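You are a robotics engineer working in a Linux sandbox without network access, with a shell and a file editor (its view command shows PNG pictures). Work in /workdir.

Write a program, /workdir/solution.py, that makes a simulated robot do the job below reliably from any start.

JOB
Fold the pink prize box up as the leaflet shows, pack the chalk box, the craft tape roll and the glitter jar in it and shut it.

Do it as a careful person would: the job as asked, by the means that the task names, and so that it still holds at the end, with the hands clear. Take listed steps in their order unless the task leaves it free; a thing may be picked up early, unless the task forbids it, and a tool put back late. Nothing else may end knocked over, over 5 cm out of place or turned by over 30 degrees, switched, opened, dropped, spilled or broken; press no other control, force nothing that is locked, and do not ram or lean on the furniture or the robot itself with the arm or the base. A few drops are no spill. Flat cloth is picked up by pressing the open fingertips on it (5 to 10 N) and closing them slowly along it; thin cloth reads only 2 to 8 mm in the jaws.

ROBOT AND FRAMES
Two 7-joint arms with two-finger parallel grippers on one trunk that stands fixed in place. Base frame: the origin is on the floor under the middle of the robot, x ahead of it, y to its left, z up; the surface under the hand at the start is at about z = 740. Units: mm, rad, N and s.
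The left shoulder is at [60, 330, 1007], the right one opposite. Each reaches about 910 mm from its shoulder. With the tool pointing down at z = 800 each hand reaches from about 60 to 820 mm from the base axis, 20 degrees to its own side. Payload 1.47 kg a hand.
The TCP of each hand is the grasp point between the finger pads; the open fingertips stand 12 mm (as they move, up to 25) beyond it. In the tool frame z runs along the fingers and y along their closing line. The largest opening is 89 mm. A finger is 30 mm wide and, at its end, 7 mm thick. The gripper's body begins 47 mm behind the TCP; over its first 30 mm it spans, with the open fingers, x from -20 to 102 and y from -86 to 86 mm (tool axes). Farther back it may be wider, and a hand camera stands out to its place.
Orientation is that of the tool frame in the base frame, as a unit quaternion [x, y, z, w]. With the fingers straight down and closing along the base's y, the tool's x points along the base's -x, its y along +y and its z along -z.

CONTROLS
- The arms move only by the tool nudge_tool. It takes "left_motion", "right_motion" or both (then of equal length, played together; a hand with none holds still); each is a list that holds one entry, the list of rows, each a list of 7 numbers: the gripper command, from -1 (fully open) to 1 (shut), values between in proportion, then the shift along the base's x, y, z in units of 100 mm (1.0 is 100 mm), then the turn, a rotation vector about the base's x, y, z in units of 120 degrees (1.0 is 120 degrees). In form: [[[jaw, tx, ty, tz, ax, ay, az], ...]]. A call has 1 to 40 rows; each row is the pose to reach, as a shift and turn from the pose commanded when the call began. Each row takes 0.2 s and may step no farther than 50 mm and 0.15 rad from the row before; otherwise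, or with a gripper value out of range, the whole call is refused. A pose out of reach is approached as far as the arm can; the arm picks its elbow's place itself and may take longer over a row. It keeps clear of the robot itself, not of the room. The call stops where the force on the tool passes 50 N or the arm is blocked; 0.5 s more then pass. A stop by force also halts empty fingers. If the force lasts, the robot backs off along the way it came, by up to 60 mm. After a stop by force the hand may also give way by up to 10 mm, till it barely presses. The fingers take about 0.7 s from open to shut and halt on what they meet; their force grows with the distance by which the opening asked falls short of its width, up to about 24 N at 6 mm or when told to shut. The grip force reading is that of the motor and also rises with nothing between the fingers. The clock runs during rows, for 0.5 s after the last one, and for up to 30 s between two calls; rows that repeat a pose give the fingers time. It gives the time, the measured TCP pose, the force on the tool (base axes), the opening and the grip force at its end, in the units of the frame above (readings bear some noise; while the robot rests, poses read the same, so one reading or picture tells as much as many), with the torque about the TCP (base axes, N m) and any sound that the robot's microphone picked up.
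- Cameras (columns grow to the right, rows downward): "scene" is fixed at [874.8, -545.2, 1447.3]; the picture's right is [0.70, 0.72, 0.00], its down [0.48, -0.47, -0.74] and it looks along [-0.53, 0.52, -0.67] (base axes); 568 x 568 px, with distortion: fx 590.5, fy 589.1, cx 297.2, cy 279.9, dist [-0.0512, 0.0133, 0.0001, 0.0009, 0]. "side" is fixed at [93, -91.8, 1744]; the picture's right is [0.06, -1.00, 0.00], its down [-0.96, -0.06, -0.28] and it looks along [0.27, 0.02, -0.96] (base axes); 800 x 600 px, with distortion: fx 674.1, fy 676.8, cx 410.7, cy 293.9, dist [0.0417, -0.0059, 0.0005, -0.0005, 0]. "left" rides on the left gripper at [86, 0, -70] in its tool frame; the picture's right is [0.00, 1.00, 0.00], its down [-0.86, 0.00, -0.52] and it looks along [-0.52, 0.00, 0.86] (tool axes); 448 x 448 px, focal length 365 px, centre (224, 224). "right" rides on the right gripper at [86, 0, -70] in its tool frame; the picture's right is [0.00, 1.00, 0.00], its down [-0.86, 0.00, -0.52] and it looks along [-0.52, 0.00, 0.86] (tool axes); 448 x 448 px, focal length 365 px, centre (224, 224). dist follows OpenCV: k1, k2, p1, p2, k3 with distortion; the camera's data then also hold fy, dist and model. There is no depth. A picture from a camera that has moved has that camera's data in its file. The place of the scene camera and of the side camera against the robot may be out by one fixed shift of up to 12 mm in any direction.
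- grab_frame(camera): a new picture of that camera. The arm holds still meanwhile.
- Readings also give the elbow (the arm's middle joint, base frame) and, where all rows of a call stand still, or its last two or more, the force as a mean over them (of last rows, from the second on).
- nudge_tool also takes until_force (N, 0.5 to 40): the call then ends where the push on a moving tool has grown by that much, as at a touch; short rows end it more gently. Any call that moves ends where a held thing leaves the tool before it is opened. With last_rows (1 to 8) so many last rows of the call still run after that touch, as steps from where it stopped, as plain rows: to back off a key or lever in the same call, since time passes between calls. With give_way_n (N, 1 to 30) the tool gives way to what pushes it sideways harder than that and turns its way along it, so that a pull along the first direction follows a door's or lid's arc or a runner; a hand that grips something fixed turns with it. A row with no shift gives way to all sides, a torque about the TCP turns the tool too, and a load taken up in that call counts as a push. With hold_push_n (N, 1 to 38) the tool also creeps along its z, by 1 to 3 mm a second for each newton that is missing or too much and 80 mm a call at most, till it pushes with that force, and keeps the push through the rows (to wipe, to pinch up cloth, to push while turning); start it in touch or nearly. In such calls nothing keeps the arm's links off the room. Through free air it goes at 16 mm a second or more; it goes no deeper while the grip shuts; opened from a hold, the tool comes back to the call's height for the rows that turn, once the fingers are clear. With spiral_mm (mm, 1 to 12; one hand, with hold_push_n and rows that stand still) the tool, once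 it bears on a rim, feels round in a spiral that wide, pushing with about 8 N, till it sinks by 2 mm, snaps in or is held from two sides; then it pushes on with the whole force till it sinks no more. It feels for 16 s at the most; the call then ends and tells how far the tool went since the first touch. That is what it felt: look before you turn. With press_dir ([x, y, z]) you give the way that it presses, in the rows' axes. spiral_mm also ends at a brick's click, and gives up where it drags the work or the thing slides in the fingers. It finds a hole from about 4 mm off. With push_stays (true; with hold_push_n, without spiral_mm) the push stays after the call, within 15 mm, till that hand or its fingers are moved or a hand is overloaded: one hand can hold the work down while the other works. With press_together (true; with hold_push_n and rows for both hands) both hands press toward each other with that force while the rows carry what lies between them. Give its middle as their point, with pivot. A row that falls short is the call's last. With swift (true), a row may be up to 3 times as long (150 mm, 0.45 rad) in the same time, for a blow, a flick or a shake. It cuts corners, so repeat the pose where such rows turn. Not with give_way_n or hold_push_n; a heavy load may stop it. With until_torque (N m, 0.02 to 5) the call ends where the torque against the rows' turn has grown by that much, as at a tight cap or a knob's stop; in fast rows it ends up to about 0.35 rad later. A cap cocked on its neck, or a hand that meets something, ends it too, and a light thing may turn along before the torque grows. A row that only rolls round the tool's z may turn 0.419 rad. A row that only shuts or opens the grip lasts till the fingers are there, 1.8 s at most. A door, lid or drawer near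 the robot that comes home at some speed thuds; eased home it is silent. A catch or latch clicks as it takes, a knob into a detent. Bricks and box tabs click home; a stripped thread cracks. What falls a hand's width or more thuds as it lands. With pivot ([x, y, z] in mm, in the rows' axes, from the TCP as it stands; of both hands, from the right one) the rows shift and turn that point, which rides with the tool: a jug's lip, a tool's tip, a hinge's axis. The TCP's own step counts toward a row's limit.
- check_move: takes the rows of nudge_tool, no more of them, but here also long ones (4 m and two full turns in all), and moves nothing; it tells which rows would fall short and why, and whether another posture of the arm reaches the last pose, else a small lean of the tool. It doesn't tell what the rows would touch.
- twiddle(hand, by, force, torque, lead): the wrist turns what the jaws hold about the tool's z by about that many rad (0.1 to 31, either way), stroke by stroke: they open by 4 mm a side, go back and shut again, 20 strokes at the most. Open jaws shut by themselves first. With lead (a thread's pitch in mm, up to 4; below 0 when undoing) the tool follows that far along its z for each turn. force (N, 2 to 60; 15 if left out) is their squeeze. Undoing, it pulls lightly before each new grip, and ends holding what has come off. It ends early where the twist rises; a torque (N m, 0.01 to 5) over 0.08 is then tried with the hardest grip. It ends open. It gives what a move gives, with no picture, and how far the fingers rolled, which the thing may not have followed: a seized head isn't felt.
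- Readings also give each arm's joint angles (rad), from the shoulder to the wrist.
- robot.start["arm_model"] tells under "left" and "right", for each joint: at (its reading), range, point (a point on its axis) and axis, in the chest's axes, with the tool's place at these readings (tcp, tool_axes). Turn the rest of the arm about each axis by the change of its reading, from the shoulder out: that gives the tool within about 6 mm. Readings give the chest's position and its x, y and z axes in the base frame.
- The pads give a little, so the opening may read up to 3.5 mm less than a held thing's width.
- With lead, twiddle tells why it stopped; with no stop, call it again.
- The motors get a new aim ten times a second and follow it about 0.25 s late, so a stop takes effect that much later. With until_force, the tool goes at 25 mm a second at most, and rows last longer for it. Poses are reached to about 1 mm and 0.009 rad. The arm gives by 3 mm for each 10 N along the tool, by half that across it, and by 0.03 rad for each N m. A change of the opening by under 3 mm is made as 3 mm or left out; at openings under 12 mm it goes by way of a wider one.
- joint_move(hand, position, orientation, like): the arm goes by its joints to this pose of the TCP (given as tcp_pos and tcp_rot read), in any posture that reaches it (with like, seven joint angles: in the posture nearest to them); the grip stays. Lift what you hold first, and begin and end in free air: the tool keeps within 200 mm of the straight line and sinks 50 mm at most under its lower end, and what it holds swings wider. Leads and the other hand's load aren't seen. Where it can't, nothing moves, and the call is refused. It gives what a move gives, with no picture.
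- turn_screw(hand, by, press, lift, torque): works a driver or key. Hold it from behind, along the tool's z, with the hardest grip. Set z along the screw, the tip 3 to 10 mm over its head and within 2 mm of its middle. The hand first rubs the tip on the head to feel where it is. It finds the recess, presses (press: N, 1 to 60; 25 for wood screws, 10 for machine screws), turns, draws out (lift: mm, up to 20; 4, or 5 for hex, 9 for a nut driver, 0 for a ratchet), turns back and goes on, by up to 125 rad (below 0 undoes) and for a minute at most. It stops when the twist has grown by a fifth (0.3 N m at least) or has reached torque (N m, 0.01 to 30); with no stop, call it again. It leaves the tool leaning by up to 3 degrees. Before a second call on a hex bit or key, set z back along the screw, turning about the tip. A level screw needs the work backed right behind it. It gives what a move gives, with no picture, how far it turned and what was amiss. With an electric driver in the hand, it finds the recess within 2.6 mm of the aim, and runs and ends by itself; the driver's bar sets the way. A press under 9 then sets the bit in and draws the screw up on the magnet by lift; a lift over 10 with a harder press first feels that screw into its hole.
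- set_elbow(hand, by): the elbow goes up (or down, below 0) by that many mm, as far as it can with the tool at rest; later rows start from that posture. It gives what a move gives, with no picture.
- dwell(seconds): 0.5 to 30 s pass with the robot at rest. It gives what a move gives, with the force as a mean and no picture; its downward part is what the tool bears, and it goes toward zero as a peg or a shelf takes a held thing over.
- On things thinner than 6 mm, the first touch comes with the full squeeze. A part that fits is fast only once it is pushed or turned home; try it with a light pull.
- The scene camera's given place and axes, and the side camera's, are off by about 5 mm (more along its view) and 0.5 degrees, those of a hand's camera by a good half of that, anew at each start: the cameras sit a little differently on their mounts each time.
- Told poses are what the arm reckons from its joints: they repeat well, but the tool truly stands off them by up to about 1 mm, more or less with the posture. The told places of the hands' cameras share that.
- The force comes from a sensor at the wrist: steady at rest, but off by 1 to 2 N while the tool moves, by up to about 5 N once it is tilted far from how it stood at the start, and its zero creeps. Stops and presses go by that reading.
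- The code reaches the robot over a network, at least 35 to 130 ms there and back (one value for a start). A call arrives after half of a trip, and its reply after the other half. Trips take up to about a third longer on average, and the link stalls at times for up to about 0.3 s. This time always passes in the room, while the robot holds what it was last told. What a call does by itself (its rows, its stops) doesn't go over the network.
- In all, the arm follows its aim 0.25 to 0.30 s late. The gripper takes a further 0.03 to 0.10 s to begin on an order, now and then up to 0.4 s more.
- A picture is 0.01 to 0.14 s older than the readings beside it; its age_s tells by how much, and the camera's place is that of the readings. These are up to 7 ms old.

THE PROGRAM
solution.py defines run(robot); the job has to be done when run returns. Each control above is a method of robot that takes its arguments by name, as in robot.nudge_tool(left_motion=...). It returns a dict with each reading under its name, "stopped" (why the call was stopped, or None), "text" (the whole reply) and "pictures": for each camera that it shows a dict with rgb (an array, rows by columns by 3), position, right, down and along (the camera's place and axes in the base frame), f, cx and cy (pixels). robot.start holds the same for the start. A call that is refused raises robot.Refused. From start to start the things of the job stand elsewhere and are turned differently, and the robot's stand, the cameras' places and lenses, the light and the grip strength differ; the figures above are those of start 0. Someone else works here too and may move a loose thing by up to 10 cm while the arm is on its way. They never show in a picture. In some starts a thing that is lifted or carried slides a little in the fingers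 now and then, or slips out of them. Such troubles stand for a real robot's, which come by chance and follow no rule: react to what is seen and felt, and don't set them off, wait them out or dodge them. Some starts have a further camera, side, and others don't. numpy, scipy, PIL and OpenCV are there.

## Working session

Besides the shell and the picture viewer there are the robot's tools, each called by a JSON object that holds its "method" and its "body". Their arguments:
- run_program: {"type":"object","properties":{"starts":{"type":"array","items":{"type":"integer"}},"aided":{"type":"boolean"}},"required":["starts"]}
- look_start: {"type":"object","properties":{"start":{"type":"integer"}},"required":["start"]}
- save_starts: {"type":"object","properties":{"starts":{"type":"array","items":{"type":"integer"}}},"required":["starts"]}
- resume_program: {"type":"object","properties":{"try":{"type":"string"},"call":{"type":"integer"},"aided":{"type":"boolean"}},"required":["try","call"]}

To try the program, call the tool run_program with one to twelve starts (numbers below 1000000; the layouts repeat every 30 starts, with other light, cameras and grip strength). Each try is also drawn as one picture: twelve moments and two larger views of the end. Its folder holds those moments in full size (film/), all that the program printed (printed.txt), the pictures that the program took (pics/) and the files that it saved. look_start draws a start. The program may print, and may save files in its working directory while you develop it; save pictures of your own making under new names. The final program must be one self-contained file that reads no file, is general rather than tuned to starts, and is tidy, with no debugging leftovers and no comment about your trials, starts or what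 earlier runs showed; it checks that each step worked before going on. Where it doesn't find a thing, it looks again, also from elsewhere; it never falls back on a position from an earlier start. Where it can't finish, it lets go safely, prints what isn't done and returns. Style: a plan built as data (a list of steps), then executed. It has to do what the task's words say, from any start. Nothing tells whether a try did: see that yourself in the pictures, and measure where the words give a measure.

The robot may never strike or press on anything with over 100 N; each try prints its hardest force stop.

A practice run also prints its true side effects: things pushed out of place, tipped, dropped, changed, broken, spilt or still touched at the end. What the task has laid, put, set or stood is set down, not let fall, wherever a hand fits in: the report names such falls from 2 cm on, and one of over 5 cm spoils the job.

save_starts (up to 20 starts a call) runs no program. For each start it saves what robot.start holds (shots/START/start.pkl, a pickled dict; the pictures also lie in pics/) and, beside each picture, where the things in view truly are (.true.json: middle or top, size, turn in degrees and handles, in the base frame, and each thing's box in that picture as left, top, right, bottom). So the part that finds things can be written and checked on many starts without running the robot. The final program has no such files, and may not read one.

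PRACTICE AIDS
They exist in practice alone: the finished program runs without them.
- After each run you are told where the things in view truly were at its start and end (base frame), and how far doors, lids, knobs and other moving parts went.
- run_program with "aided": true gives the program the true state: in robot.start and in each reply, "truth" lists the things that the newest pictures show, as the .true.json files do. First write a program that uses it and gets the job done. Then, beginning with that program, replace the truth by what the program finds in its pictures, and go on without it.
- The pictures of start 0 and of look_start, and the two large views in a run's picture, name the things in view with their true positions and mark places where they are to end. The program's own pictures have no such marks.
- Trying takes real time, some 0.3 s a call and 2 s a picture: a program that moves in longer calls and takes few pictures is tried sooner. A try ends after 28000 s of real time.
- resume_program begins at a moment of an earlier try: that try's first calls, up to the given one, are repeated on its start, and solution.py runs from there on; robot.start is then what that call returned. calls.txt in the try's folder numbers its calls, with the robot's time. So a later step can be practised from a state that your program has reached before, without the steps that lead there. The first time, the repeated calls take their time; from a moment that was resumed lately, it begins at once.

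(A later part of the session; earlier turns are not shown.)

```bash
cd /workdir && cat dev/src/7_pack.py dev/src/8_plan.py
```

```text
Grasp = namedtuple('Grasp', 'camera width')
LOOKOUTS = ((0, 130, 90), (0, 190, -90), (-110, 200, -90), (110, 200, -90), (0, 340, -90), (-130, 350, -90),
            (130, 350, -90), (0, 30, -90), (-150, 30, -90), (150, 30, -90))
HEADROOM = 44


def within_wrist(place, camera):
    """The azimuth nearest to this one that the left wrist can take over a place."""
    middle = bearing('left', place)
    return middle + np.clip(wrap(camera - middle), -145, 145)


def choose_grasp(job, item, sighting):
    """The way of taking the item that leaves the fingers most room, with the camera off the far side."""
    centre = job.to_box(sighting.centre)
    edge = np.linspace(-1, 1, 18)
    walls = [(86 * a, 70 * b) for k in edge for a, b in ((k, 1), (k, -1), (1, k), (-1, k))]
    others = [job.to_box(seen.points)[:, :2] for other, seen in job.sightings.items() if other != item]
    around = np.vstack([walls, *others])
    length, width, _ = sighting.size
    if item.round and sighting.lie == FLAT:
        grasps = [Grasp(camera, width) for camera in range(-180, 91, 15)]
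    else:
        along = sighting.yaw - job.state['yaw']
        grasps = [Grasp(along + 90 * k, length if k % 2 else width) for k in range(-3, 3)]
    grasps = [grasp for grasp in grasps if abs(grasp.camera - within_wrist(sighting.centre, grasp.camera)) < 1]

    def merit(grasp):
        a, b = abs((around - centre[:2]) @ np.array([heading(grasp.camera)[:2], heading(grasp.camera + 90)[:2]]).T).T
        room = np.hypot(np.maximum(a - 16, 0), np.maximum(b - grasp.width / 2 - 21, 0)).min()
        far_out = max(0, centre[0] + 102 * cosd(grasp.camera) - 190)
        return min(room, 12) - 0.15 * far_out - 0.3 * (grasp.width - width) - 0.005 * abs(grasp.camera)

    return max(grasps, key=merit)


def look_at_item(job, item, u, v, camera, height):
    """A fresh sighting of the item, from nearly straight over this place."""
    job.arms.travel('left', job.tip(*((u, v) - 0.3 * height * heading(camera)[:2]), height, camera, OPEN))
    sighting = find_item(job.view('left'), item, job.state['z'])
    if sighting:
        job.sightings[item] = sighting
    return sighting


def seek(job, item):
    """Look where the item was last seen, else all round, until it is seen from close by."""
    for lookout in (None, *LOOKOUTS):
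        if lookout:
            look_at_item(job, item, *lookout, 200)
        for turn in (0, 180, -50) if item in job.sightings else ():
            last = job.sightings[item]
            u, v, _ = job.to_box(last.centre)
            camera = within_wrist(last.centre, choose_grasp(job, item, last).camera + turn)
            sighting = look_at_item(job, item, u, v, camera, 120)
            if sighting and np.linalg.norm(sighting.centre - last.centre) < 30:
                return sighting
        job.sightings.pop(item, None)
    raise Trouble(f'the {item.name} is nowhere to be seen')


def in_tray(job, sighting):
    return bool((abs(job.to_box(sighting.centre)[:2]) < (86, 70)).all())


def lay_flat(job, sighting):
    """Tip over an item that has landed on its end, away from the tray's walls."""
    centre, camera = job.to_box(sighting.centre)[:2], sighting.yaw - job.state['yaw']
    ahead = heading(camera + 90)[:2]
    if (ahead @ centre > 0) == in_tray(job, sighting):
        ahead = -ahead
    job.arms.reach('left', *[job.tip(*(centre - 25 * ahead), h, camera) for h in (110, 55)])
    job.arms.move('left', job.tip(*(centre + 15 * ahead), 55, camera), step=4)
    job.arms.rise('left', 60)


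def off_berth(job, item, sighting):
    """By how much the item lies too far from its place in the box."""
    if sighting is None or sighting.size[2] > HEADROOM:
        return np.inf
    return np.linalg.norm(job.to_box(sighting.centre)[:2] - item.berth[:2]) - 9


def pack(job, item):
    arms = job.arms
    job.park('right')
    look_at_lid(job)
    sighting = seek(job, item)
    if sighting.size[2] > HEADROOM:
        lay_flat(job, sighting)
        sighting = seek(job, item)
    if off_berth(job, item, sighting) <= 0:
        return 0
    grasp = choose_grasp(job, item, sighting)
    u, v, _ = job.to_box(sighting.centre)
    inside = in_tray(job, sighting)
    low = 3 + CARD * inside
    wide, firm = grasp.width + 16, grasp.width - item.squeeze

    arms.reach('left', job.tip(u, v, 70, grasp.camera, wide), job.tip(u, v, 55 if inside else 35, grasp.camera, wide))
    if arms.touch('left', job.tip(u, v, low, grasp.camera, wide), 6, step=5):
        arms.rise('left', 70)
        return np.inf
    arms.set_width('left', firm, rows=5)
    if job.attempt and not arms.holds('left'):
        firm = min(item.size) - 3  # It may have fallen on its side.
        arms.set_width('left', firm, rows=5)
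    job.posts['left'] = 'item'

    berth_u, berth_v, azimuth = item.berth
    camera = azimuth + (90 if grasp.width > sighting.size[1] else 0)
    camera = min((camera - 180 * k for k in (0, 1, 2) if camera - 180 * k <= 105), key=lambda c: abs(c - grasp.camera))
    way = [job.tip(u, v, 34, grasp.camera, firm)]
    if not inside:
        gate = (berth_u, 125) if v > 100 else (u, v)
        way += [job.tip(*gate, 34, camera if v > 100 else grasp.camera, firm), job.tip(*gate, 66, camera, firm),
                job.tip(berth_u, 25, 66, camera, firm)]
    for pose in (*way, job.tip(berth_u, berth_v, 34, camera, firm)):
        arms.travel('left', pose, step=25)
        if not arms.holds('left'):
            job.posts['left'] = None
            arms.rise('left', 60)
            return np.inf
    job.let_go('left')
    return off_berth(job, item, look_at_item(job, item, berth_u, berth_v, camera, 120))


# ---------------------------------------------------------------------------------------------------
# The plan. A step is tried again while it misses; after its last attempt a miss up to grace will do.

Step = namedtuple('Step', 'words action details grace')
ATTEMPTS = 4

PLAN = [
    Step('find the blank', find_blank, (), 0),
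    *(Step(f'fold the {side.name} up', fold_flat, (side,), 4) for side in SIDES),
    Step('fold the far back ear in', fold_ear, (FAR, BACK, 'right', (0, 85, 60, 25)), 4),
    Step('fold the near back ear in', fold_ear, (NEAR, BACK, 'right', (0, 85, 60, 25)), 4),
    Step('fold the far front ear in', fold_ear, (FAR, FRONT, 'right', (-30, 146, 50, 20)), 8),
    Step('fold the near front ear in', fold_ear, (NEAR, FRONT, 'left', (0, -110, 60, -25)), 8),
    Step('fold the front wall up', raise_front, (), 10),
    Step('roll the inner wall over and lock it', roll_inner_wall, (), 1),
    Step('bring the tray within reach of both hands', draw_tray_in, (), 0),
    Step('fold the back wall up', raise_back, (), 5),
    *(Step(f'fold the {wing.name} in', fold_flat, (wing,), 3) for wing in WINGS),
    Step('fold the flap in', fold_flat, (FLAP,), 10),
    Step('set the box on its floor', set_tray_down, (), 0),
    *(Step(f'pack the {item.name}', pack, (item,), 12) for item in ITEMS),
    Step('shut the lid', shut_lid, (), 0),
]


def carry_out(job, step):
    """Gives whether the step is done."""
    miss, shaken = np.inf, False
    for job.attempt in range(ATTEMPTS):
        try:
            if shaken:
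                job.stand_clear()
                if step.action is not find_blank:
                    job.refit()
            for hand in HANDS:
                if job.arms.askew(hand) > 0.8 and not job.posts[hand] and step.action is not find_blank:
                    job.park(hand)
            miss, shaken = step.action(job, *step.details), False
        except (Trouble, job.robot.Refused) as trouble:
            print(f'{step.words}: {trouble}')
            miss, shaken = np.inf, True
        if miss <= 0:
            break
    return miss <= step.grace


def run(robot):
    job = Job(robot)
    left_to_do = list(PLAN)
    while left_to_do and carry_out(job, left_to_do[0]):
        left_to_do.pop(0)
    try:
        job.stand_clear()
    except (Trouble, robot.Refused) as trouble:
        print(f'moving the hands clear: {trouble}')
    print('Not done: ' + '; '.join(step.words for step in left_to_do) if left_to_do else 'The box is packed and shut.')
```

```bash
cd /workdir && cat dev/src/1_model.py dev/src/2_vision.py
```

```text
"""Fold the pink prize box, pack the chalk box, the tape roll and the glitter jar, and shut it.

Lengths are in mm and angles in degrees. Most places are given in the box frame: its origin is under
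the middle of the box's floor, u runs across the blank away from the robot, v runs from the lid toward
the front wall and h is the height over the board. Azimuths turn from u toward v.
"""
from collections import namedtuple
from contextlib import suppress

import cv2
import numpy as np
from scipy.spatial.transform import Rotation

NEAR, FAR = -1, 1
BACK, FRONT = -1, 1
TABLE_Z = 740.0
BOARD = 8.0
CARD = 3.0


class Trouble(Exception):
    """An attempt at a step cannot go on."""


def sind(angle):
    return np.sin(np.radians(angle))


def cosd(angle):
    return np.cos(np.radians(angle))


def heading(azimuth):
    return np.array([cosd(azimuth), sind(azimuth), 0.0])


def wrap(angle, period=360):
    return (angle + period / 2) % period - period / 2


def turn_matrix(axis, angle):
    x, y, z = axis
    cross = np.array([[0, -z, y], [z, 0, -x], [-y, x, 0]])
    return np.eye(3) + sind(angle) * cross + (1 - cosd(angle)) * cross @ cross


# ---------------------------------------------------------------------------------------------------
# The blank: convex panels as they lie flat, each hinged to its parent.

Panel = namedtuple('Panel', 'parent hinge outward outline level', defaults=[CARD / 2])


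def side_name(side):
    return 'near side' if side == NEAR else 'far side'


def ear_name(side, end):
    return f"{'near' if side == NEAR else 'far'} {'back' if end == BACK else 'front'} ear"


def wing_name(side):
    return 'near wing' if side == NEAR else 'far wing'


def blank_panels():
    def strip(v0, v1, half0, half1):
        return [(-half0, v0), (half0, v0), (half1, v1), (-half1, v1)]

    panels = {
        'floor': Panel(None, (0, -71.2), 90, strip(-72, 72, 86.5, 86.5), 0.7),
        'front': Panel('floor', (0, 71.2), 90, strip(72, 120, 86.8, 86.8), 0.7),
        'rim': Panel('front', (0, 120), 90, strip(120, 126, 82.7, 82.7)),
        'inner': Panel('rim', (0, 126), 90, strip(126, 169.8, 82.7, 80.2)),
        'back': Panel(None, (0, -71.2), -90, strip(-72, -120, 85.7, 85.7), 0.7),
        'lid': Panel('back', (0, -120), -90, strip(-120, -252.5, 81.5, 81.5)),
        'flap': Panel('lid', (0, -252.5), -90, strip(-252.5, -290.5, 76.6, 65.1)),
    }
    wall = [(86.5, -68), (133.4, -68), (133.4, 68), (86.5, 68)]
    wing = [(81.5, -125), (91.5, -128), (102, -137.6), (112.3, -152.3), (120.8, -167.7), (120.8, -230), (81.5, -244)]
    tab = [(30, 169.8), (63, 169.8), (62, 174.1), (31, 174.1)]
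    slot = [(29.1, 62.7), (64.9, 62.7), (64.9, 66.8), (29.1, 66.8)]
    for side in (NEAR, FAR):
        def mirrored(outline, end=FRONT):
            return [(side * u, end * v) for u, v in outline]

        panels[side_name(side)] = Panel('floor', (side * 86.5, 0), 90 - 90 * side, mirrored(wall))
        panels[wing_name(side)] = Panel('lid', (side * 81.5, 0), 90 - 90 * side, mirrored(wing))
        panels[f'tab {side}'] = Panel('inner', (0, 169.8), 90, mirrored(tab))
        panels[f'slot {side}'] = Panel('floor', (0, 0), 90, mirrored(slot))
        for end, tip in ((BACK, 123.5), (FRONT, 127.2)):
            ear = [(88.9, 68.5), (131.4, 68.5), (131.4, tip - 18), (121.4, tip), (88.9, tip)]
            panels[ear_name(side, end)] = Panel(side_name(side), (0, end * 68.5), end * 90, mirrored(ear, end))
    return panels


PANELS = blank_panels()
PLACE = ('x', 'y', 'z', 'yaw')


def panel_frames(state):
    """Turn and shift that carry each flat panel to where it is; state holds PLACE and the fold angles."""
    frames = {None: (turn_matrix((0, 0, 1), state['yaw']), np.array([state['x'], state['y'], state['z']]))}
    for name, panel in PANELS.items():
        fold = turn_matrix(heading(panel.outward - 90), state[name])
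        hinge = np.array([*panel.hinge, panel.level])
        turn, shift = frames[panel.parent]
        frames[name] = turn @ fold, shift + turn @ (hinge - fold @ hinge)
    return frames


def carried_by(name):
    """The panel and all that hang on it."""
    return [name] + [n for child, panel in PANELS.items() if panel.parent == name for n in carried_by(child)]


CLEAR, PINK, CUT, HIDDEN = range(4)
MOST_FACES = 9
Shape = namedtuple('Shape', 'normals offsets kinds points tangents')


def panel_shape(name):
    """The faces of a flat panel, and points with their tangents along its cut and creased edges."""
    panel = PANELS[name]
    creases = [panel] + [p for p in PANELS.values() if p.parent == name]
    outline = np.array([(*corner, 0.0) for corner in panel.outline])
    hole = name.startswith('slot')
    faces = [((0, 0, 1), CARD + 0.01 * hole, CUT if hole else PINK), ((0, 0, -1), -0.01 * hole, PINK)]
    points, tangents = [], []
    for a, b in zip(outline, np.roll(outline, -1, axis=0)):
        length = np.linalg.norm(b - a)
        tangent = (b - a) / length
        normal = np.cross(tangent, (0, 0, 1))
        normal *= np.sign(normal @ (a - outline.mean(axis=0)))
        creased = any(abs((np.array([a, b]) - (*p.hinge, 0)) @ heading(p.outward)).max() < 1 for p in creases)
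        grown = 0.2 * CARD if creased else 0
        faces.append((normal, normal @ a + grown, PINK if creased else CUT))
        count = max(1, int(length // 6))
        for share in (np.arange(count) + 0.5) / count:
            for height in (0, CARD)[hole:]:
                points.append(a + share * (b - a) + grown * normal + (0, 0, height))
                tangents.append(tangent)
    faces += [faces[0]] * (MOST_FACES - len(faces))
    return Shape(*(np.array(column) for column in (*zip(*faces), points, tangents)))


SHAPES = {name: panel_shape(name) for name in PANELS}


def hand_solids(position, turn, width):
    """Roomy boxes round the fingers, body and camera of a hand, as (normals, offsets, kinds)."""
    half = width / 2
    boxes = [((-19, half - 3, -35), (19, half + 17, 29)), ((-19, -half - 17, -35), (19, 3 - half, 29)),
             ((-16, -half - 45, -65), (16, half + 45, -15)), ((-42, -58, -300), (42, 58, -44)),
             ((66, -20, -100), (106, 20, -50)), ((-60, -20, -120), (0, 20, -68))]
    normals = np.vstack([turn.T, -turn.T, [turn[:, 0]] * (MOST_FACES - 6)])
    return [(normals, np.r_[high, np.negative(low), [high[0]] * (MOST_FACES - 6)] + normals @ position,
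             np.full(MOST_FACES, HIDDEN)) for low, high in boxes]


def cast(solids, origin, rays):
    """What each ray meets first among convex solids, and how far off."""
    kind, reach = np.full(len(rays), CLEAR), np.full(len(rays), np.inf)
    for normals, offsets, kinds in solids:
        slope = rays @ normals.T
        slope[slope == 0] = 1e-12
        crossing = (offsets - normals @ origin) / slope
        entering = np.where(slope < 0, crossing, -np.inf)
        enter, leave = entering.max(axis=1), np.where(slope > 0, crossing, np.inf).min(axis=1)
        hit = (enter > 0) & (enter < leave) & (enter < reach)
        kind[hit], reach[hit] = kinds[entering[hit].argmax(axis=1)], enter[hit]
    return kind, reach


# ---------------------------------------------------------------------------------------------------
# Seeing the blank: the model's edges between pink and anything else are fitted to the pictures.

Edges = namedtuple('Edges', 'panel points normals')


def white_gains(rgb):
    """Channel gains that make the bulk of what is not pink grey."""
    colour = cv2.GaussianBlur(rgb.astype(np.float32), (0, 0), 2)[::4, ::4].reshape(-1, 3)
    colour = colour[(colour.min(axis=1) > 20) & (colour.max(axis=1) < 245)]
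    tint = np.log(colour[:, [0, 2]] / colour[:, [1]])
    tint = tint[abs(tint @ (1, 0.7)) < 0.2]
    red, blue = np.exp(-np.median(tint, axis=0)) if len(tint) > 100 else (1, 1)
    return np.array([red, 1, blue], np.float32)


def sample(image, pixels):
    """Values of an image at pixel places of any shape; NaN off the picture."""
    x, y = pixels[..., 0] - 0.5, pixels[..., 1] - 0.5
    inside = (x >= 0) & (y >= 0) & (x < image.shape[1] - 1) & (y < image.shape[0] - 1)
    x, y = np.where(inside, x, 0), np.where(inside, y, 0)
    i, j = y.astype(int), x.astype(int)
    upper = image[i, j] + (x - j) * (image[i, j + 1] - image[i, j])
    lower = image[i + 1, j] + (x - j) * (image[i + 1, j + 1] - image[i + 1, j])
    return np.where(inside, upper + (y - i) * (lower - upper), np.nan)


class View:
    """A picture with its camera. The mount error is a shift and a turn in the camera's own axes."""

    def __init__(self, camera, picture, gains, mount, hands):
        self.camera, self.hands = camera, hands
        self.told_position = np.array(picture['position'], float)
        self.told_axes = Rotation.from_matrix([picture['right'], picture['down'], picture['along']]).as_matrix()
        self.focal = np.array([picture['f'], picture.get('fy', picture['f'])])
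        self.centre = np.array([picture['cx'], picture['cy']])
        self.bulge = picture.get('dist', (0, 0))[:2]
        self.size = np.array(picture['rgb'].shape[1::-1])
        self.colour = cv2.GaussianBlur(picture['rgb'].astype(np.float32) * gains, (0, 0), 0.7)
        red, green, blue = self.colour.transpose(2, 0, 1)
        self.pinkness = red - green + 0.7 * (blue - green)
        share = self.pinkness / (self.colour.mean(axis=2) + 25)
        self.pink = np.clip((share - 0.05) / 0.12, 0, 1) * (blue - red < 0.3 * green)
        self.aim(mount)

    def aim(self, mount):
        self.position = self.told_position + mount[:3] @ self.told_axes
        self.axes = Rotation.from_rotvec(mount[3:], degrees=True).as_matrix() @ self.told_axes

    def project(self, points):
        local = (points - self.position) @ self.axes.T
        flat = local[..., :2] / np.maximum(local[..., 2:], 1e-3)
        square = np.minimum((flat ** 2).sum(axis=-1, keepdims=True), 2)
        return self.centre + self.focal * flat * (1 + self.bulge[0] * square + self.bulge[1] * square ** 2)

    def rays(self, pixels):
        flat = (pixels - self.centre) / self.focal
        square = np.minimum((flat ** 2).sum(axis=-1, keepdims=True), 2)
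        flat = flat / (1 + self.bulge[0] * square + self.bulge[1] * square ** 2)
        rays = np.concatenate([flat, np.ones_like(square)], axis=-1) @ self.axes
        return rays / np.linalg.norm(rays, axis=-1, keepdims=True)

    def on_plane(self, pixels, z):
        rays = self.rays(np.asarray(pixels, float))
        return self.position + rays * (z - self.position[2]) / np.minimum(rays[..., 2:], -1e-3)


NAMES = list(PANELS)


def placed(edges, frames):
    turns, shifts = (np.array([frames[name][k] for name in NAMES])[edges.panel] for k in (0, 1))
    return np.einsum('nij,nj->ni', turns, edges.points) + shifts


def expected_edges(view, state, names=NAMES, margin=-5):
    """Where pink should end in this view; the normals point out of the pink, in the picture."""
    frames = panel_frames(state)
    solids = list(view.hands)
    for name, shape in SHAPES.items():
        normals = shape.normals @ frames[name][0].T
        solids.append((normals, shape.offsets + normals @ frames[name][1], shape.kinds))
    panel = np.concatenate([np.full(len(SHAPES[name].points), NAMES.index(name)) for name in names])
    points = np.vstack([SHAPES[name].points for name in names])
    tangents = np.vstack([SHAPES[name].tangents for name in names])
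    world = placed(Edges(panel, points, None), frames)
    pixels = view.project(world)
    along = view.project(placed(Edges(panel, points + tangents, None), frames)) - pixels
    keep = ((pixels > -margin) & (pixels < view.size + margin)).all(axis=1) & (np.hypot(*along.T) > 0.2)
    panel, points, world, pixels, along = (a[keep] for a in (panel, points, world, pixels, along))
    normals = along[:, ::-1] * (1, -1) / np.hypot(*along.T)[:, None]
    probes = pixels + np.array([-2.2, -0.3, 0.3, 2.2])[:, None, None] * normals
    kind, reach = (a.reshape(4, -1) for a in cast(solids, view.position, view.rays(probes).reshape(-1, 3)))
    pink = kind == PINK
    keep = (pink[0] == pink[1]) & (pink[1] != pink[2]) & (pink[2] == pink[3]) & (kind != HIDDEN).all(axis=0)
    keep &= abs(reach[1:3].min(axis=0) - np.linalg.norm(world - view.position, axis=1)) < 5
    return Edges(panel[keep], points[keep], (normals * np.where(pink[1], 1, -1)[:, None])[keep])


def match_edges(view, pixels, normals, span):
    """Distance along each normal to the likeliest place where pink ends; NaN where there is none."""
    steps = np.arange(-span - 2, span + 2.1, 0.5)
    places = pixels[:, None] + steps[:, None] * normals[:, None]
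    level, pink = sample(view.pinkness, places), sample(view.pink, places)
    drop = np.nan_to_num(level[:, 2:-6] - level[:, 6:-2])
    real = (level[:, 8:] < 0.6 * level[:, :-8]) & (pink[:, :-8] > 0.4)
    real[:, 1:-1] &= (drop[:, 1:-1] >= drop[:, :-2]) & (drop[:, 1:-1] >= drop[:, 2:])
    real[:, [0, -1]] = False
    merit = np.where(real, drop, 0) * np.exp(-(steps[4:-4] / span) ** 2)
    best, rows = np.clip(merit.argmax(axis=1), 1, merit.shape[1] - 2), np.arange(len(pixels))
    before, peak, after = (drop[rows, best + k] for k in (-1, 0, 1))
    fine = 0.25 * (after - before) / np.maximum(2 * peak - before - after, 1e-6)
    return np.where(merit[rows, best] > 0, steps[4:-4][best] + fine, np.nan)


def support(view, state, names=NAMES, slack=2.0):
    """How many of the expected edge points are seen, and how many are expected."""
    edges = expected_edges(view, state, names)
    offsets = match_edges(view, view.project(placed(edges, panel_frames(state))), edges.normals, slack + 1)
    return float(np.nansum(np.exp(-(offsets / slack) ** 4))), len(offsets)


def agreement(views, state, names=NAMES):
    seen, expected = np.sum([support(view, state, names) for view in views], axis=0)
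    return seen / max(expected, 6)


def refine(views, state, spread, spans, names=NAMES, mounts=None):
    """Fit the entries of state named in spread (their prior spreads), and the cameras' mounts if given."""
    keys, cameras = list(spread), list(mounts or {})
    prior = np.array([state[key] for key in keys] + [0.0] * 6 * len(cameras))
    scale = np.array([spread[key] for key in keys] + [3, 3, 3, 0.4, 0.4, 0.4] * len(cameras))
    values = np.concatenate([prior[:len(keys)], *(mounts[camera] for camera in cameras)])

    def unpack(vector):
        for k, camera in enumerate(cameras):
            mounts[camera] = vector[len(keys) + 6 * k:][:6].copy()
        for view in views:
            if view.camera in cameras:
                view.aim(mounts[view.camera])
        return {**state, **dict(zip(keys, vector))}

    def across(vector):
        frames = panel_frames(unpack(vector))
        return np.concatenate([(view.project(placed(e, frames)) * e.normals).sum(axis=1)
                               for view, e in zip(views, edges)])

    for span in spans:
        now = unpack(values)
        edges = [expected_edges(view, now, names) for view in views]
        miss = np.concatenate([match_edges(view, view.project(placed(e, panel_frames(now))), e.normals, span)
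                               for view, e in zip(views, edges)])
        found = np.isfinite(miss)
        start = across(values)
        slopes = np.array([across(values + 0.01 * unit) - start for unit in np.eye(len(values))]).T[found] / 0.01
        step = np.zeros(len(values))
        for tolerance in span * np.array([2, 1, 0.5, 0.35, 0.25, 0.25]):
            weight = 1 / (1 + ((miss[found] - slopes @ step) / tolerance) ** 2) ** 2 / (1 + span / 2)
            step = np.linalg.solve((slopes.T * weight) @ slopes + np.diag(scale ** -2.0),
                                   (slopes.T * weight) @ miss[found] + (prior - values) / scale ** 2)
        values = values + step
    return unpack(values)


def credit(views, state, names, slack=2.0):
    """Edge points that are seen count for a state, those that are missing against it."""
    seen, expected = np.sum([support(view, state, names, slack) for view in views], axis=0)
    return seen - 0.35 * expected


def sweep_angle(views, state, name, low, high):
    """The fold angle of one panel that the pictures bear out best."""
    angles = np.arange(low, high + 1, 1.5 if name in ('back', 'lid', 'floor') else 2.5)
    return float(max(angles, key=lambda angle: credit(views, {**state, name: angle}, carried_by(name), 3.0)))


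def search(views, state, reach, turns, pitch, names=NAMES):
    """Try the blank, folded as it is, on a grid of places round where it was; give the best."""
    shifts = np.arange(-reach, reach + 1, pitch)
    grid = np.array([(x, y, 0) for x in shifts for y in shifts], float)
    centre = np.array([state['x'], state['y'], state['z']])
    merit = np.zeros((len(turns), len(grid)))
    for view in views:
        distance = np.linalg.norm(centre - view.position)
        edges = expected_edges(view, state, names, margin=int(reach * view.focal[0] / distance))
        edges = Edges(*(column[::1 + len(edges.panel) // 200] for column in edges))
        gap = 1.5 + 0.7 * pitch * view.focal[0] / distance
        pink = cv2.GaussianBlur(view.pink, (0, 0), gap / 2)
        for k, turn in enumerate(turns):
            pixels = view.project(placed(edges, panel_frames({**state, 'yaw': state['yaw'] + turn})) + grid[:, None])
            inner, outer = (sample(pink, pixels + sign * gap * edges.normals) for sign in (-1, 1))
            merit[k] += np.nansum(inner - outer - 0.15, axis=1)
    k, cell = np.unravel_index(merit.argmax(), merit.shape)
    return {**state, 'x': state['x'] + grid[cell, 0], 'y': state['y'] + grid[cell, 1], 'yaw': state['yaw'] + turns[k]}


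def track(views, state, play, guess, reach):
    """Update the state from the views: first its place, then the unknown angles, then all together.

    guess gives a value or a range for some angles; play the spread of those that may have changed a little."""
    ranges = {name: value for name, value in guess.items() if isinstance(value, tuple)}
    state = {**state, **{name: value for name, value in guess.items() if name not in ranges}}
    moved = {name for key in ranges for name in carried_by(key)}
    trusted = [name for name in NAMES if name not in moved]
    spread = {'x': 3, 'y': 3, 'yaw': 1, **{name: value for name, value in play.items() if name not in guess}}
    far = reach > 40
    elsewhere = search(views, state, reach, np.arange(-20, 21, 4) if far else (-2, 0, 2), 8 if far else 4, trusted)
    state, elsewhere = (refine(views, start, spread, (8, 5, 3), trusted) for start in (state, elsewhere))
    if credit(views, elsewhere, trusted) > 1.1 * max(0, credit(views, state, trusted)) + 6:
        state = elsewhere
    for name, (low, high) in ranges.items():
        state[name] = sweep_angle(views, state, name, low, high)
    return refine(views, state, {**spread, **dict.fromkeys(ranges, 6)}, (4, 3, 3))


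# ---------------------------------------------------------------------------------------------------
# Seeing the items: the outline of each patch of the item's colour is fitted with the item's shape.

Item = namedtuple('Item', 'name size round squeeze tint faint strong berth')
Sighting = namedtuple('Sighting', 'centre yaw lie size points misfit')

CHALK = Item('chalk box', (62, 36, 20), False, 3, lambda r, g, b: np.minimum(r, g) - b, 0.19, 0.45, (0, -2, 90))
TAPE = Item('craft tape roll', (42, 42, 20), True, 4.5, lambda r, g, b: np.minimum(g, b) - r, 0.18, 0.25, (-47, -2, 0))
JAR = Item('glitter jar', (34, 34, 24), True, 4, lambda r, g, b: np.minimum(r, b - 0.15 * r) - g, 0.06, 0.15, (48, -2, 0))
ITEMS = (CHALK, TAPE, JAR)
FLAT, ON_SIDE, ON_END = [0, 1, 2], [0, 2, 1], [1, 2, 0]
COMPASS = np.array([heading(azimuth)[:2] for azimuth in range(0, 360, 10)])


def fit_item(view, item, lie, outline, z):
    """The place on the level z at which the silhouette of the item, lying so, is most like this outline.

    Glare may have taken a corner off the outline, so large misses count for little."""
    ring = COMPASS if item.round else ((1, 1), (0, 1), (-1, 1), (-1, 0), (-1, -1), (0, -1), (1, -1), (1, 0))
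    size = np.array(item.size)[lie]
    body = (np.array([(*point, end) for end in (-1, 1) for point in ring])[:, lie] + (0, 0, 1)) * size / 2
    extent = (outline @ COMPASS.T).max(axis=0)
    ground = view.on_plane(outline, z + size[2] / 2)
    (x, y), (long, short), angle = cv2.minAreaRect(ground[:, :2].astype(np.float32))

    def points(guess):
        return body @ turn_matrix((0, 0, 1), guess[2]).T + (guess[0], guess[1], z)

    def misses(guess):
        return (view.project(points(guess)) @ COMPASS.T).max(axis=0) - extent

    def settled(guess):
        for tolerance in (4, 3, 2, 1.5, 1, 1, 1, 1):
            miss = misses(guess)
            slopes = np.array([misses(guess + 0.3 * unit) - miss for unit in np.eye(3)]).T / 0.3
            weighed = slopes.T / (1 + (miss * grain / tolerance) ** 2)
            guess = guess - np.linalg.solve(weighed @ slopes + 0.1 * np.eye(3), weighed @ miss)
        misfit = np.percentile(abs(misses(guess)), 75) * grain + 1.5 * (lie != FLAT)
        return Sighting(np.array([guess[0], guess[1], z]), wrap(guess[2], 180), lie, size, points(guess), misfit)

    grain = np.linalg.norm(ground.mean(axis=0) - view.position) / view.focal[0]
    yaws = [angle + 90 * (long < short)] if lie == FLAT else range(0, 180, 45)
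    return min((settled(np.array([x, y, yaw])) for yaw in yaws), key=lambda sighting: sighting.misfit)


def find_item(view, item, z):
    """The best sighting of an item that is wholly in the picture, or None."""
    share = item.tint(*view.colour.transpose(2, 0, 1)) / (view.colour.max(axis=2) + 20)
    mask = cv2.morphologyEx((share > item.faint).astype(np.uint8), cv2.MORPH_CLOSE, np.ones((3, 3), np.uint8))
    count, patches = cv2.connectedComponents(mask)
    vivid = np.bincount(patches[share > item.strong], minlength=count) > 25
    mask = (vivid[patches] & (patches > 0)).astype(np.uint8)
    sightings, lies = [], (FLAT, ON_SIDE) if item.round else (FLAT, ON_SIDE, ON_END)
    for contour in cv2.findContours(mask, cv2.RETR_EXTERNAL, cv2.CHAIN_APPROX_NONE)[0]:
        hull = cv2.convexHull(contour)
        outline = hull[:, 0] + 0.5
        if cv2.contourArea(hull) > 120 and outline.min() > 2 and (outline < view.size - 2).all():
            sightings += [fit_item(view, item, lie, outline, z) for lie in lies]
    return min((s for s in sightings if s.misfit < 5), key=lambda s: s.misfit, default=None)
```

```bash
cd /workdir && cat dev/src/3_arms.py dev/src/4_job.py
```

```text
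# ---------------------------------------------------------------------------------------------------
# Moving the arms. A pose is [x, y, z of the TCP, azimuth of the hand's camera, lean toward x,
# lean toward y, opening]; the lean is that of the hand's upper end.

HANDS = ('left', 'right')
DOWN = Rotation.from_quat([0, 1, 0, 0])
OPEN = 89.0
SHOULDERS = {'left': (60, 330), 'right': (60, -330)}
MIRROR = {'left': -1, 'right': 1}


def tip_reach(width):
    """How far the fingertips stand beyond the TCP."""
    return np.sqrt(55 ** 2 - (width / 2 - 8.8) ** 2) - 29.3


def orientation(pose):
    lean = Rotation.from_rotvec([-pose[5], pose[4], 0], degrees=True)
    return lean * Rotation.from_euler('z', pose[3] - 180, degrees=True) * DOWN


def bearing(hand, place):
    """The azimuth of a place as seen from the shoulder."""
    x, y = place[:2] - np.array(SHOULDERS[hand])
    return np.degrees(np.arctan2(y, x))


def shifted(pose, shift, width=None):
    return np.r_[pose[:3] + shift, pose[3:6], pose[6] if width is None else width]


class Arms:
    """Plays ways made of poses, and keeps track of the pose that each arm was last told."""

    def __init__(self, robot):
        self.robot, self.reading = robot, robot.start
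        self.heard = ''
        rolls = {hand: np.degrees(self.reading[hand + '_joint angles'][6]) for hand in HANDS}
        self.told = {hand: np.r_[0, 0, 0, -MIRROR[hand] * rolls[hand], 0, 0, OPEN] for hand in HANDS}
        self.told = {hand: self.measured(hand) for hand in HANDS}

    def measured(self, hand):
        turn = Rotation.from_quat(self.reading[hand + '_tcp_rot'])
        up = -turn.apply([0, 0, 1])
        lean = up[:2] * np.degrees(np.arccos(np.clip(up[2], -1, 1))) / max(np.hypot(*up[:2]), 1e-9)
        camera = (Rotation.from_rotvec([lean[1], -lean[0], 0], degrees=True) * turn).apply([1, 0, 0])
        before = self.told[hand]
        azimuth = before[3] + wrap(np.degrees(np.arctan2(camera[1], camera[0])) - before[3])
        return np.r_[self.reading[hand + '_tcp_pos'], azimuth, lean, before[6]]

    def force(self, hand):
        return np.linalg.norm(self.reading[hand + '_contact_force'])

    def width(self, hand):
        return self.reading[hand + '_gripper_width']

    def holds(self, hand):
        """Whether something keeps the fingers from the opening that they were told."""
        return self.width(hand) > self.told[hand][6] + 1.2 or self.reading[hand + '_grip_force'] > 4

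    def solids(self):
        return [solid for hand in HANDS for solid in hand_solids(
            np.array(self.reading[hand + '_tcp_pos']), orientation(self.measured(hand)).as_matrix(), self.width(hand))]

    def rows(self, hand, way, step):
        rows, here = [], self.told[hand]
        for pose in way:
            change = pose - here
            turn = np.hypot(*change[4:6]) + abs(change[3])
            count = max(1, int(np.ceil(max(np.linalg.norm(change[:3]) / step, turn / 8))))
            rows += [here + change * (k + 1) / count for k in range(count)]
            here = pose
        return rows

    def motion(self, hand, rows):
        start = self.told[hand]
        back = orientation(start).inv()
        return [[[float(np.clip(1 - 2 * row[6] / OPEN, -1, 1)), *((row[:3] - start[:3]) / 100).tolist(),
                  *((orientation(row) * back).as_rotvec(degrees=True) / 120).tolist()] for row in rows]]

    def play(self, ways, step=40, **options):
        """Play each hand's way, all at once. Gives whether they ran to their ends."""
        plan = {hand: self.rows(hand, way, step) for hand, way in ways.items()}
        count = max(map(len, plan.values()))
        plan = {hand: rows + rows[-1:] * (count - len(rows)) for hand, rows in plan.items()}
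        done = 0
        for _ in range(count // 40 + 8):
            part = {hand: rows[done:done + 40] for hand, rows in plan.items()}
            reply = self.robot.nudge_tool(**{hand + '_motion': self.motion(hand, rows) for hand, rows in part.items()},
                                          **options)
            self.note(reply)
            for hand, rows in part.items():
                self.told[hand] = rows[-1]
                if reply['stopped'] or 'hold_push_n' in options or 'out of reach' in reply['text']:
                    self.told[hand] = self.measured(hand)
            if 'passed its limit' in reply['text'] or 'was blocked' in reply['text']:
                raise Trouble('a hand met something')
            if reply['stopped'] and 'left the tool' not in reply['text']:
                return False
            if reply['stopped']:
                done += int(np.argmin(sum(np.linalg.norm((np.array(rows) - self.told[hand])[:, :6], axis=1)
                                          for hand, rows in part.items())))
            else:
                done += 40
            if done >= count:
                return True
        raise Trouble('the arm keeps stopping')

    def note(self, reply):
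        self.reading = reply
        self.heard += reply['text'].partition('heard:')[2].partition('\n')[0]

    def move(self, hand, *way, step=40, **options):
        return self.play({hand: way}, step, **options)

    def travel(self, hand, *way, step=40, **options):
        """A move that ends in free air, where the pose that is read is the pose that the arm was told."""
        finished = self.move(hand, *way, step=step, **options)
        error = self.measured(hand) - self.told[hand]
        self.told[hand] = self.told[hand] + error * (1 if np.linalg.norm(error[:3]) > 1.5 else 0.5)
        return finished

    def reach(self, hand, *way, step=40):
        """Travel, slowly over the last stretch, and make sure of having arrived."""
        before, goal = [self.told[hand], *way][-2:]
        stretch = (before - goal) * 18 / max(18, np.linalg.norm((before - goal)[:3]))
        self.travel(hand, *way[:-1], *[goal + stretch * share for share in (1, 0.55, 0.22, 0)], step=step)
        if np.linalg.norm((self.told[hand] - goal)[:3]) > 3:
            self.travel(hand, goal, step=10)
        if np.linalg.norm((self.told[hand] - goal)[:3]) > 6:
            raise Trouble(f'the {hand} hand cannot get there')

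    def rise(self, hand, by, width=None):
        self.travel(hand, shifted(self.told[hand], (0, 0, by), width))

    def set_width(self, hand, width, rows=3):
        self.move(hand, *[shifted(self.told[hand], 0, width)] * rows)

    def touch(self, hand, pose, force, step=3):
        """Go toward a pose until something is felt. Gives whether it was."""
        return not self.move(hand, pose, step=step, until_force=force)

    def push(self, hand, force, direction, way=None, step=3, **options):
        way = way or [self.told[hand]] * 5
        self.move(hand, *way, step=step, hold_push_n=force, press_dir=[float(k) for k in direction], **options)

    def insist(self, hand, pose, most):
        """Make up for the give of the arm until the tool itself is at the pose, with a force up to most."""
        for _ in range(4):
            error = (pose - self.measured(hand))[:3]
            if np.linalg.norm(error) < 1.2 or self.force(hand) > most:
                return
            self.move(hand, shifted(self.told[hand], error * min(1, 5 / np.linalg.norm(error))), step=3)

    def dwell(self, seconds):
        self.note(self.robot.dwell(seconds=seconds))

    def askew(self, hand):
        """How far the upper arm has twisted, in rad; it drifts as the arm works."""
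        return abs(self.reading[hand + '_joint angles'][2])

    def straighten(self, hand):
        """Go back, bit by bit and with the hand in place, to the posture with the elbow straight up."""
        pose, now = self.told[hand], np.array(self.reading[hand + '_joint angles'])
        aim = bearing(hand, pose)
        upright = np.radians([MIRROR[hand] * aim, 0, 0, 118, 0, 66, MIRROR[hand] * (aim - pose[3])])
        stages = int(np.ceil(self.askew(hand) / 0.7))
        for k in range(stages):
            like = now + (upright - now) * (k + 1) / stages
            self.note(self.robot.joint_move(hand=hand, position=pose[:3].tolist(), like=like.tolist(),
                                            orientation=orientation(pose).as_quat().tolist()))
        self.told[hand] = self.measured(hand)


# ---------------------------------------------------------------------------------------------------
# What the program knows about the work, and the moves that all steps share.

DOWNWARD = (0, 0, -1)


class Job:
    def __init__(self, robot):
        self.robot, self.arms = robot, Arms(robot)
        self.gains = {camera: white_gains(picture['rgb']) for camera, picture in robot.start['pictures'].items()}
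        self.mounts = {camera: np.zeros(6) for camera in self.gains}
        x, y, _ = np.mean([robot.start[hand + '_tcp_pos'] for hand in HANDS], axis=0)
        self.state = {**dict.fromkeys(PANELS, 0.0), 'x': x, 'y': y, 'z': TABLE_Z + BOARD, 'yaw': 0.0}
        self.play = {}
        self.posts = dict.fromkeys(HANDS)
        self.sightings = {}
        self.overfold = {}
        self.curled = False
        self.attempt = 0

    def to_base(self, point):
        return turn_matrix((0, 0, 1), self.state['yaw']) @ point + [self.state[key] for key in 'xyz']

    def to_box(self, points):
        return (points - np.array([self.state[key] for key in 'xyz'])) @ turn_matrix((0, 0, 1), self.state['yaw'])

    def tip(self, u, v, h, camera, width=0.0, lean=(0, 0), pad=None):
        """The pose with the middle of the fingertips at this place, or the tip of the pad on the side named."""
        yaw = self.state['yaw']
        pose = np.r_[0, 0, 0, camera + yaw, turn_matrix((0, 0, 1), yaw)[:2, :2] @ lean, width]
        turn = orientation(pose)
        across = 0 if pad is None else np.sign(turn.apply([0, 1, 0]) @ heading(pad + yaw)) * width / 2
        return shifted(pose, self.to_base([u, v, h]) - turn.apply([0, across, tip_reach(width)]))

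    def view(self, camera):
        picture = self.robot.grab_frame(camera=camera)['pictures'][camera]
        view = View(camera, picture, self.gains[camera], self.mounts[camera], self.arms.solids())
        if camera in HANDS:
            for item in ITEMS:
                sighting = find_item(view, item, self.state['z'])
                if sighting and sighting.misfit < 3.5:
                    self.sightings[item] = sighting
        return view

    def look(self, hand, u, v, camera, *guesses, height=160):
        """Update the state by the guess that fits best, from over this place; from higher up if need be."""
        views = []
        for higher, reach, enough in ((0, 24, 0.6), (50, 130, 0.5)):
            self.arms.travel(hand, self.tip(u, v, height + higher, camera, OPEN))
            views.append(self.view(hand))
            states = [track(views, self.state, self.play, guess, reach) for guess in guesses or [{}]]
            fits = [agreement(views, state) for state in states]
            if max(fits) > enough:
                self.state = states[np.argmax(fits)]
                return
        raise Trouble('the box does not look as it should')

    def bear_on(self, hand, pose, force):
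        """Come down toward the pose until the hand touches, and leave it pressing there."""
        arms = self.arms
        if not arms.touch(hand, pose, 5, step=5):
            raise Trouble('there is nothing to hold down')
        home = np.r_[SHOULDERS[hand] - pose[:2], 0]
        ease = 0.06 * force * home / np.linalg.norm(home)
        for _ in range(2):
            arms.push(hand, force, DOWNWARD, [shifted(arms.told[hand], ease)] * 4, push_stays=True)
            ease = np.clip(0.2 * np.array(arms.reading[hand + '_contact_force']) * (1, 1, 0), -3, 3)
            if np.linalg.norm(ease) < 1:
                break

    def hold(self, hand, u, v, width, lean):
        """Hold the card down at this place, with the hand leaning toward its own side."""
        def over(h):
            return self.tip(u, v, h, 90 * np.sign(lean), width, (0, lean))

        if self.posts[hand] != (u, v) or np.hypot(*(self.arms.measured(hand) - over(0))[:2]) > 12:
            self.let_go(hand)
            self.arms.reach(hand, over(100), over(60))
            self.bear_on(hand, over(-6), 28)
            self.posts[hand] = (u, v)
            if (self.arms.measured(hand) - over(0))[2] > 16:
                raise Trouble('something is under the holding hand')

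    def let_go(self, hand):
        post, self.posts[hand] = self.posts[hand], None
        if post == 'item':
            here = self.arms.told[hand]
            self.arms.touch(hand, shifted(here, (0, 0, self.state['z'] + tip_reach(here[6]) + 3.5 - here[2])), 3, step=4)
            self.arms.set_width(hand, here[6] + 15)
        if post == 'pinch':
            self.arms.set_width(hand, 32)
        if post:
            self.arms.rise(hand, 85)

    def park(self, hand):
        """Go aside to where the upper arm stands upright, so that it can be untwisted while the hand stays put."""
        arms = self.arms
        self.let_go(hand)
        shoulder_x, shoulder_y = SHOULDERS[hand]
        y = self.state['y'] - 45 - 310 * MIRROR[hand]
        x = shoulder_x + np.sqrt(max(300 ** 2, 460 ** 2 - (y - shoulder_y) ** 2))
        clear = shifted(arms.told[hand], (0, 0, max(0, self.state['z'] + 150 - arms.told[hand][2])))
        arms.travel(hand, clear, np.r_[x, y, TABLE_Z + 250, 0, 0, 0, 50])
        if arms.askew(hand) > 0.3:
            with suppress(self.robot.Refused):
                arms.straighten(hand)

    def stand_clear(self):
        """Let go of everything, go straight up and then aside."""
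        for hand in HANDS:
            self.let_go(hand)
            self.arms.rise(hand, max(0, self.state['z'] + 150 - self.arms.told[hand][2]))
        for hand in HANDS:
            self.park(hand)

    def refit(self):
        """Find the box again with both hands' cameras, after an attempt that went wrong."""
        views = []
        for hand, v, camera in (('left', 130, 90), ('right', -200, -90)):
            self.arms.travel(hand, self.tip(0, v, 220, camera, OPEN))
            views.append(self.view(hand))
        self.state = track(views, self.state, self.play, {}, 130)
```

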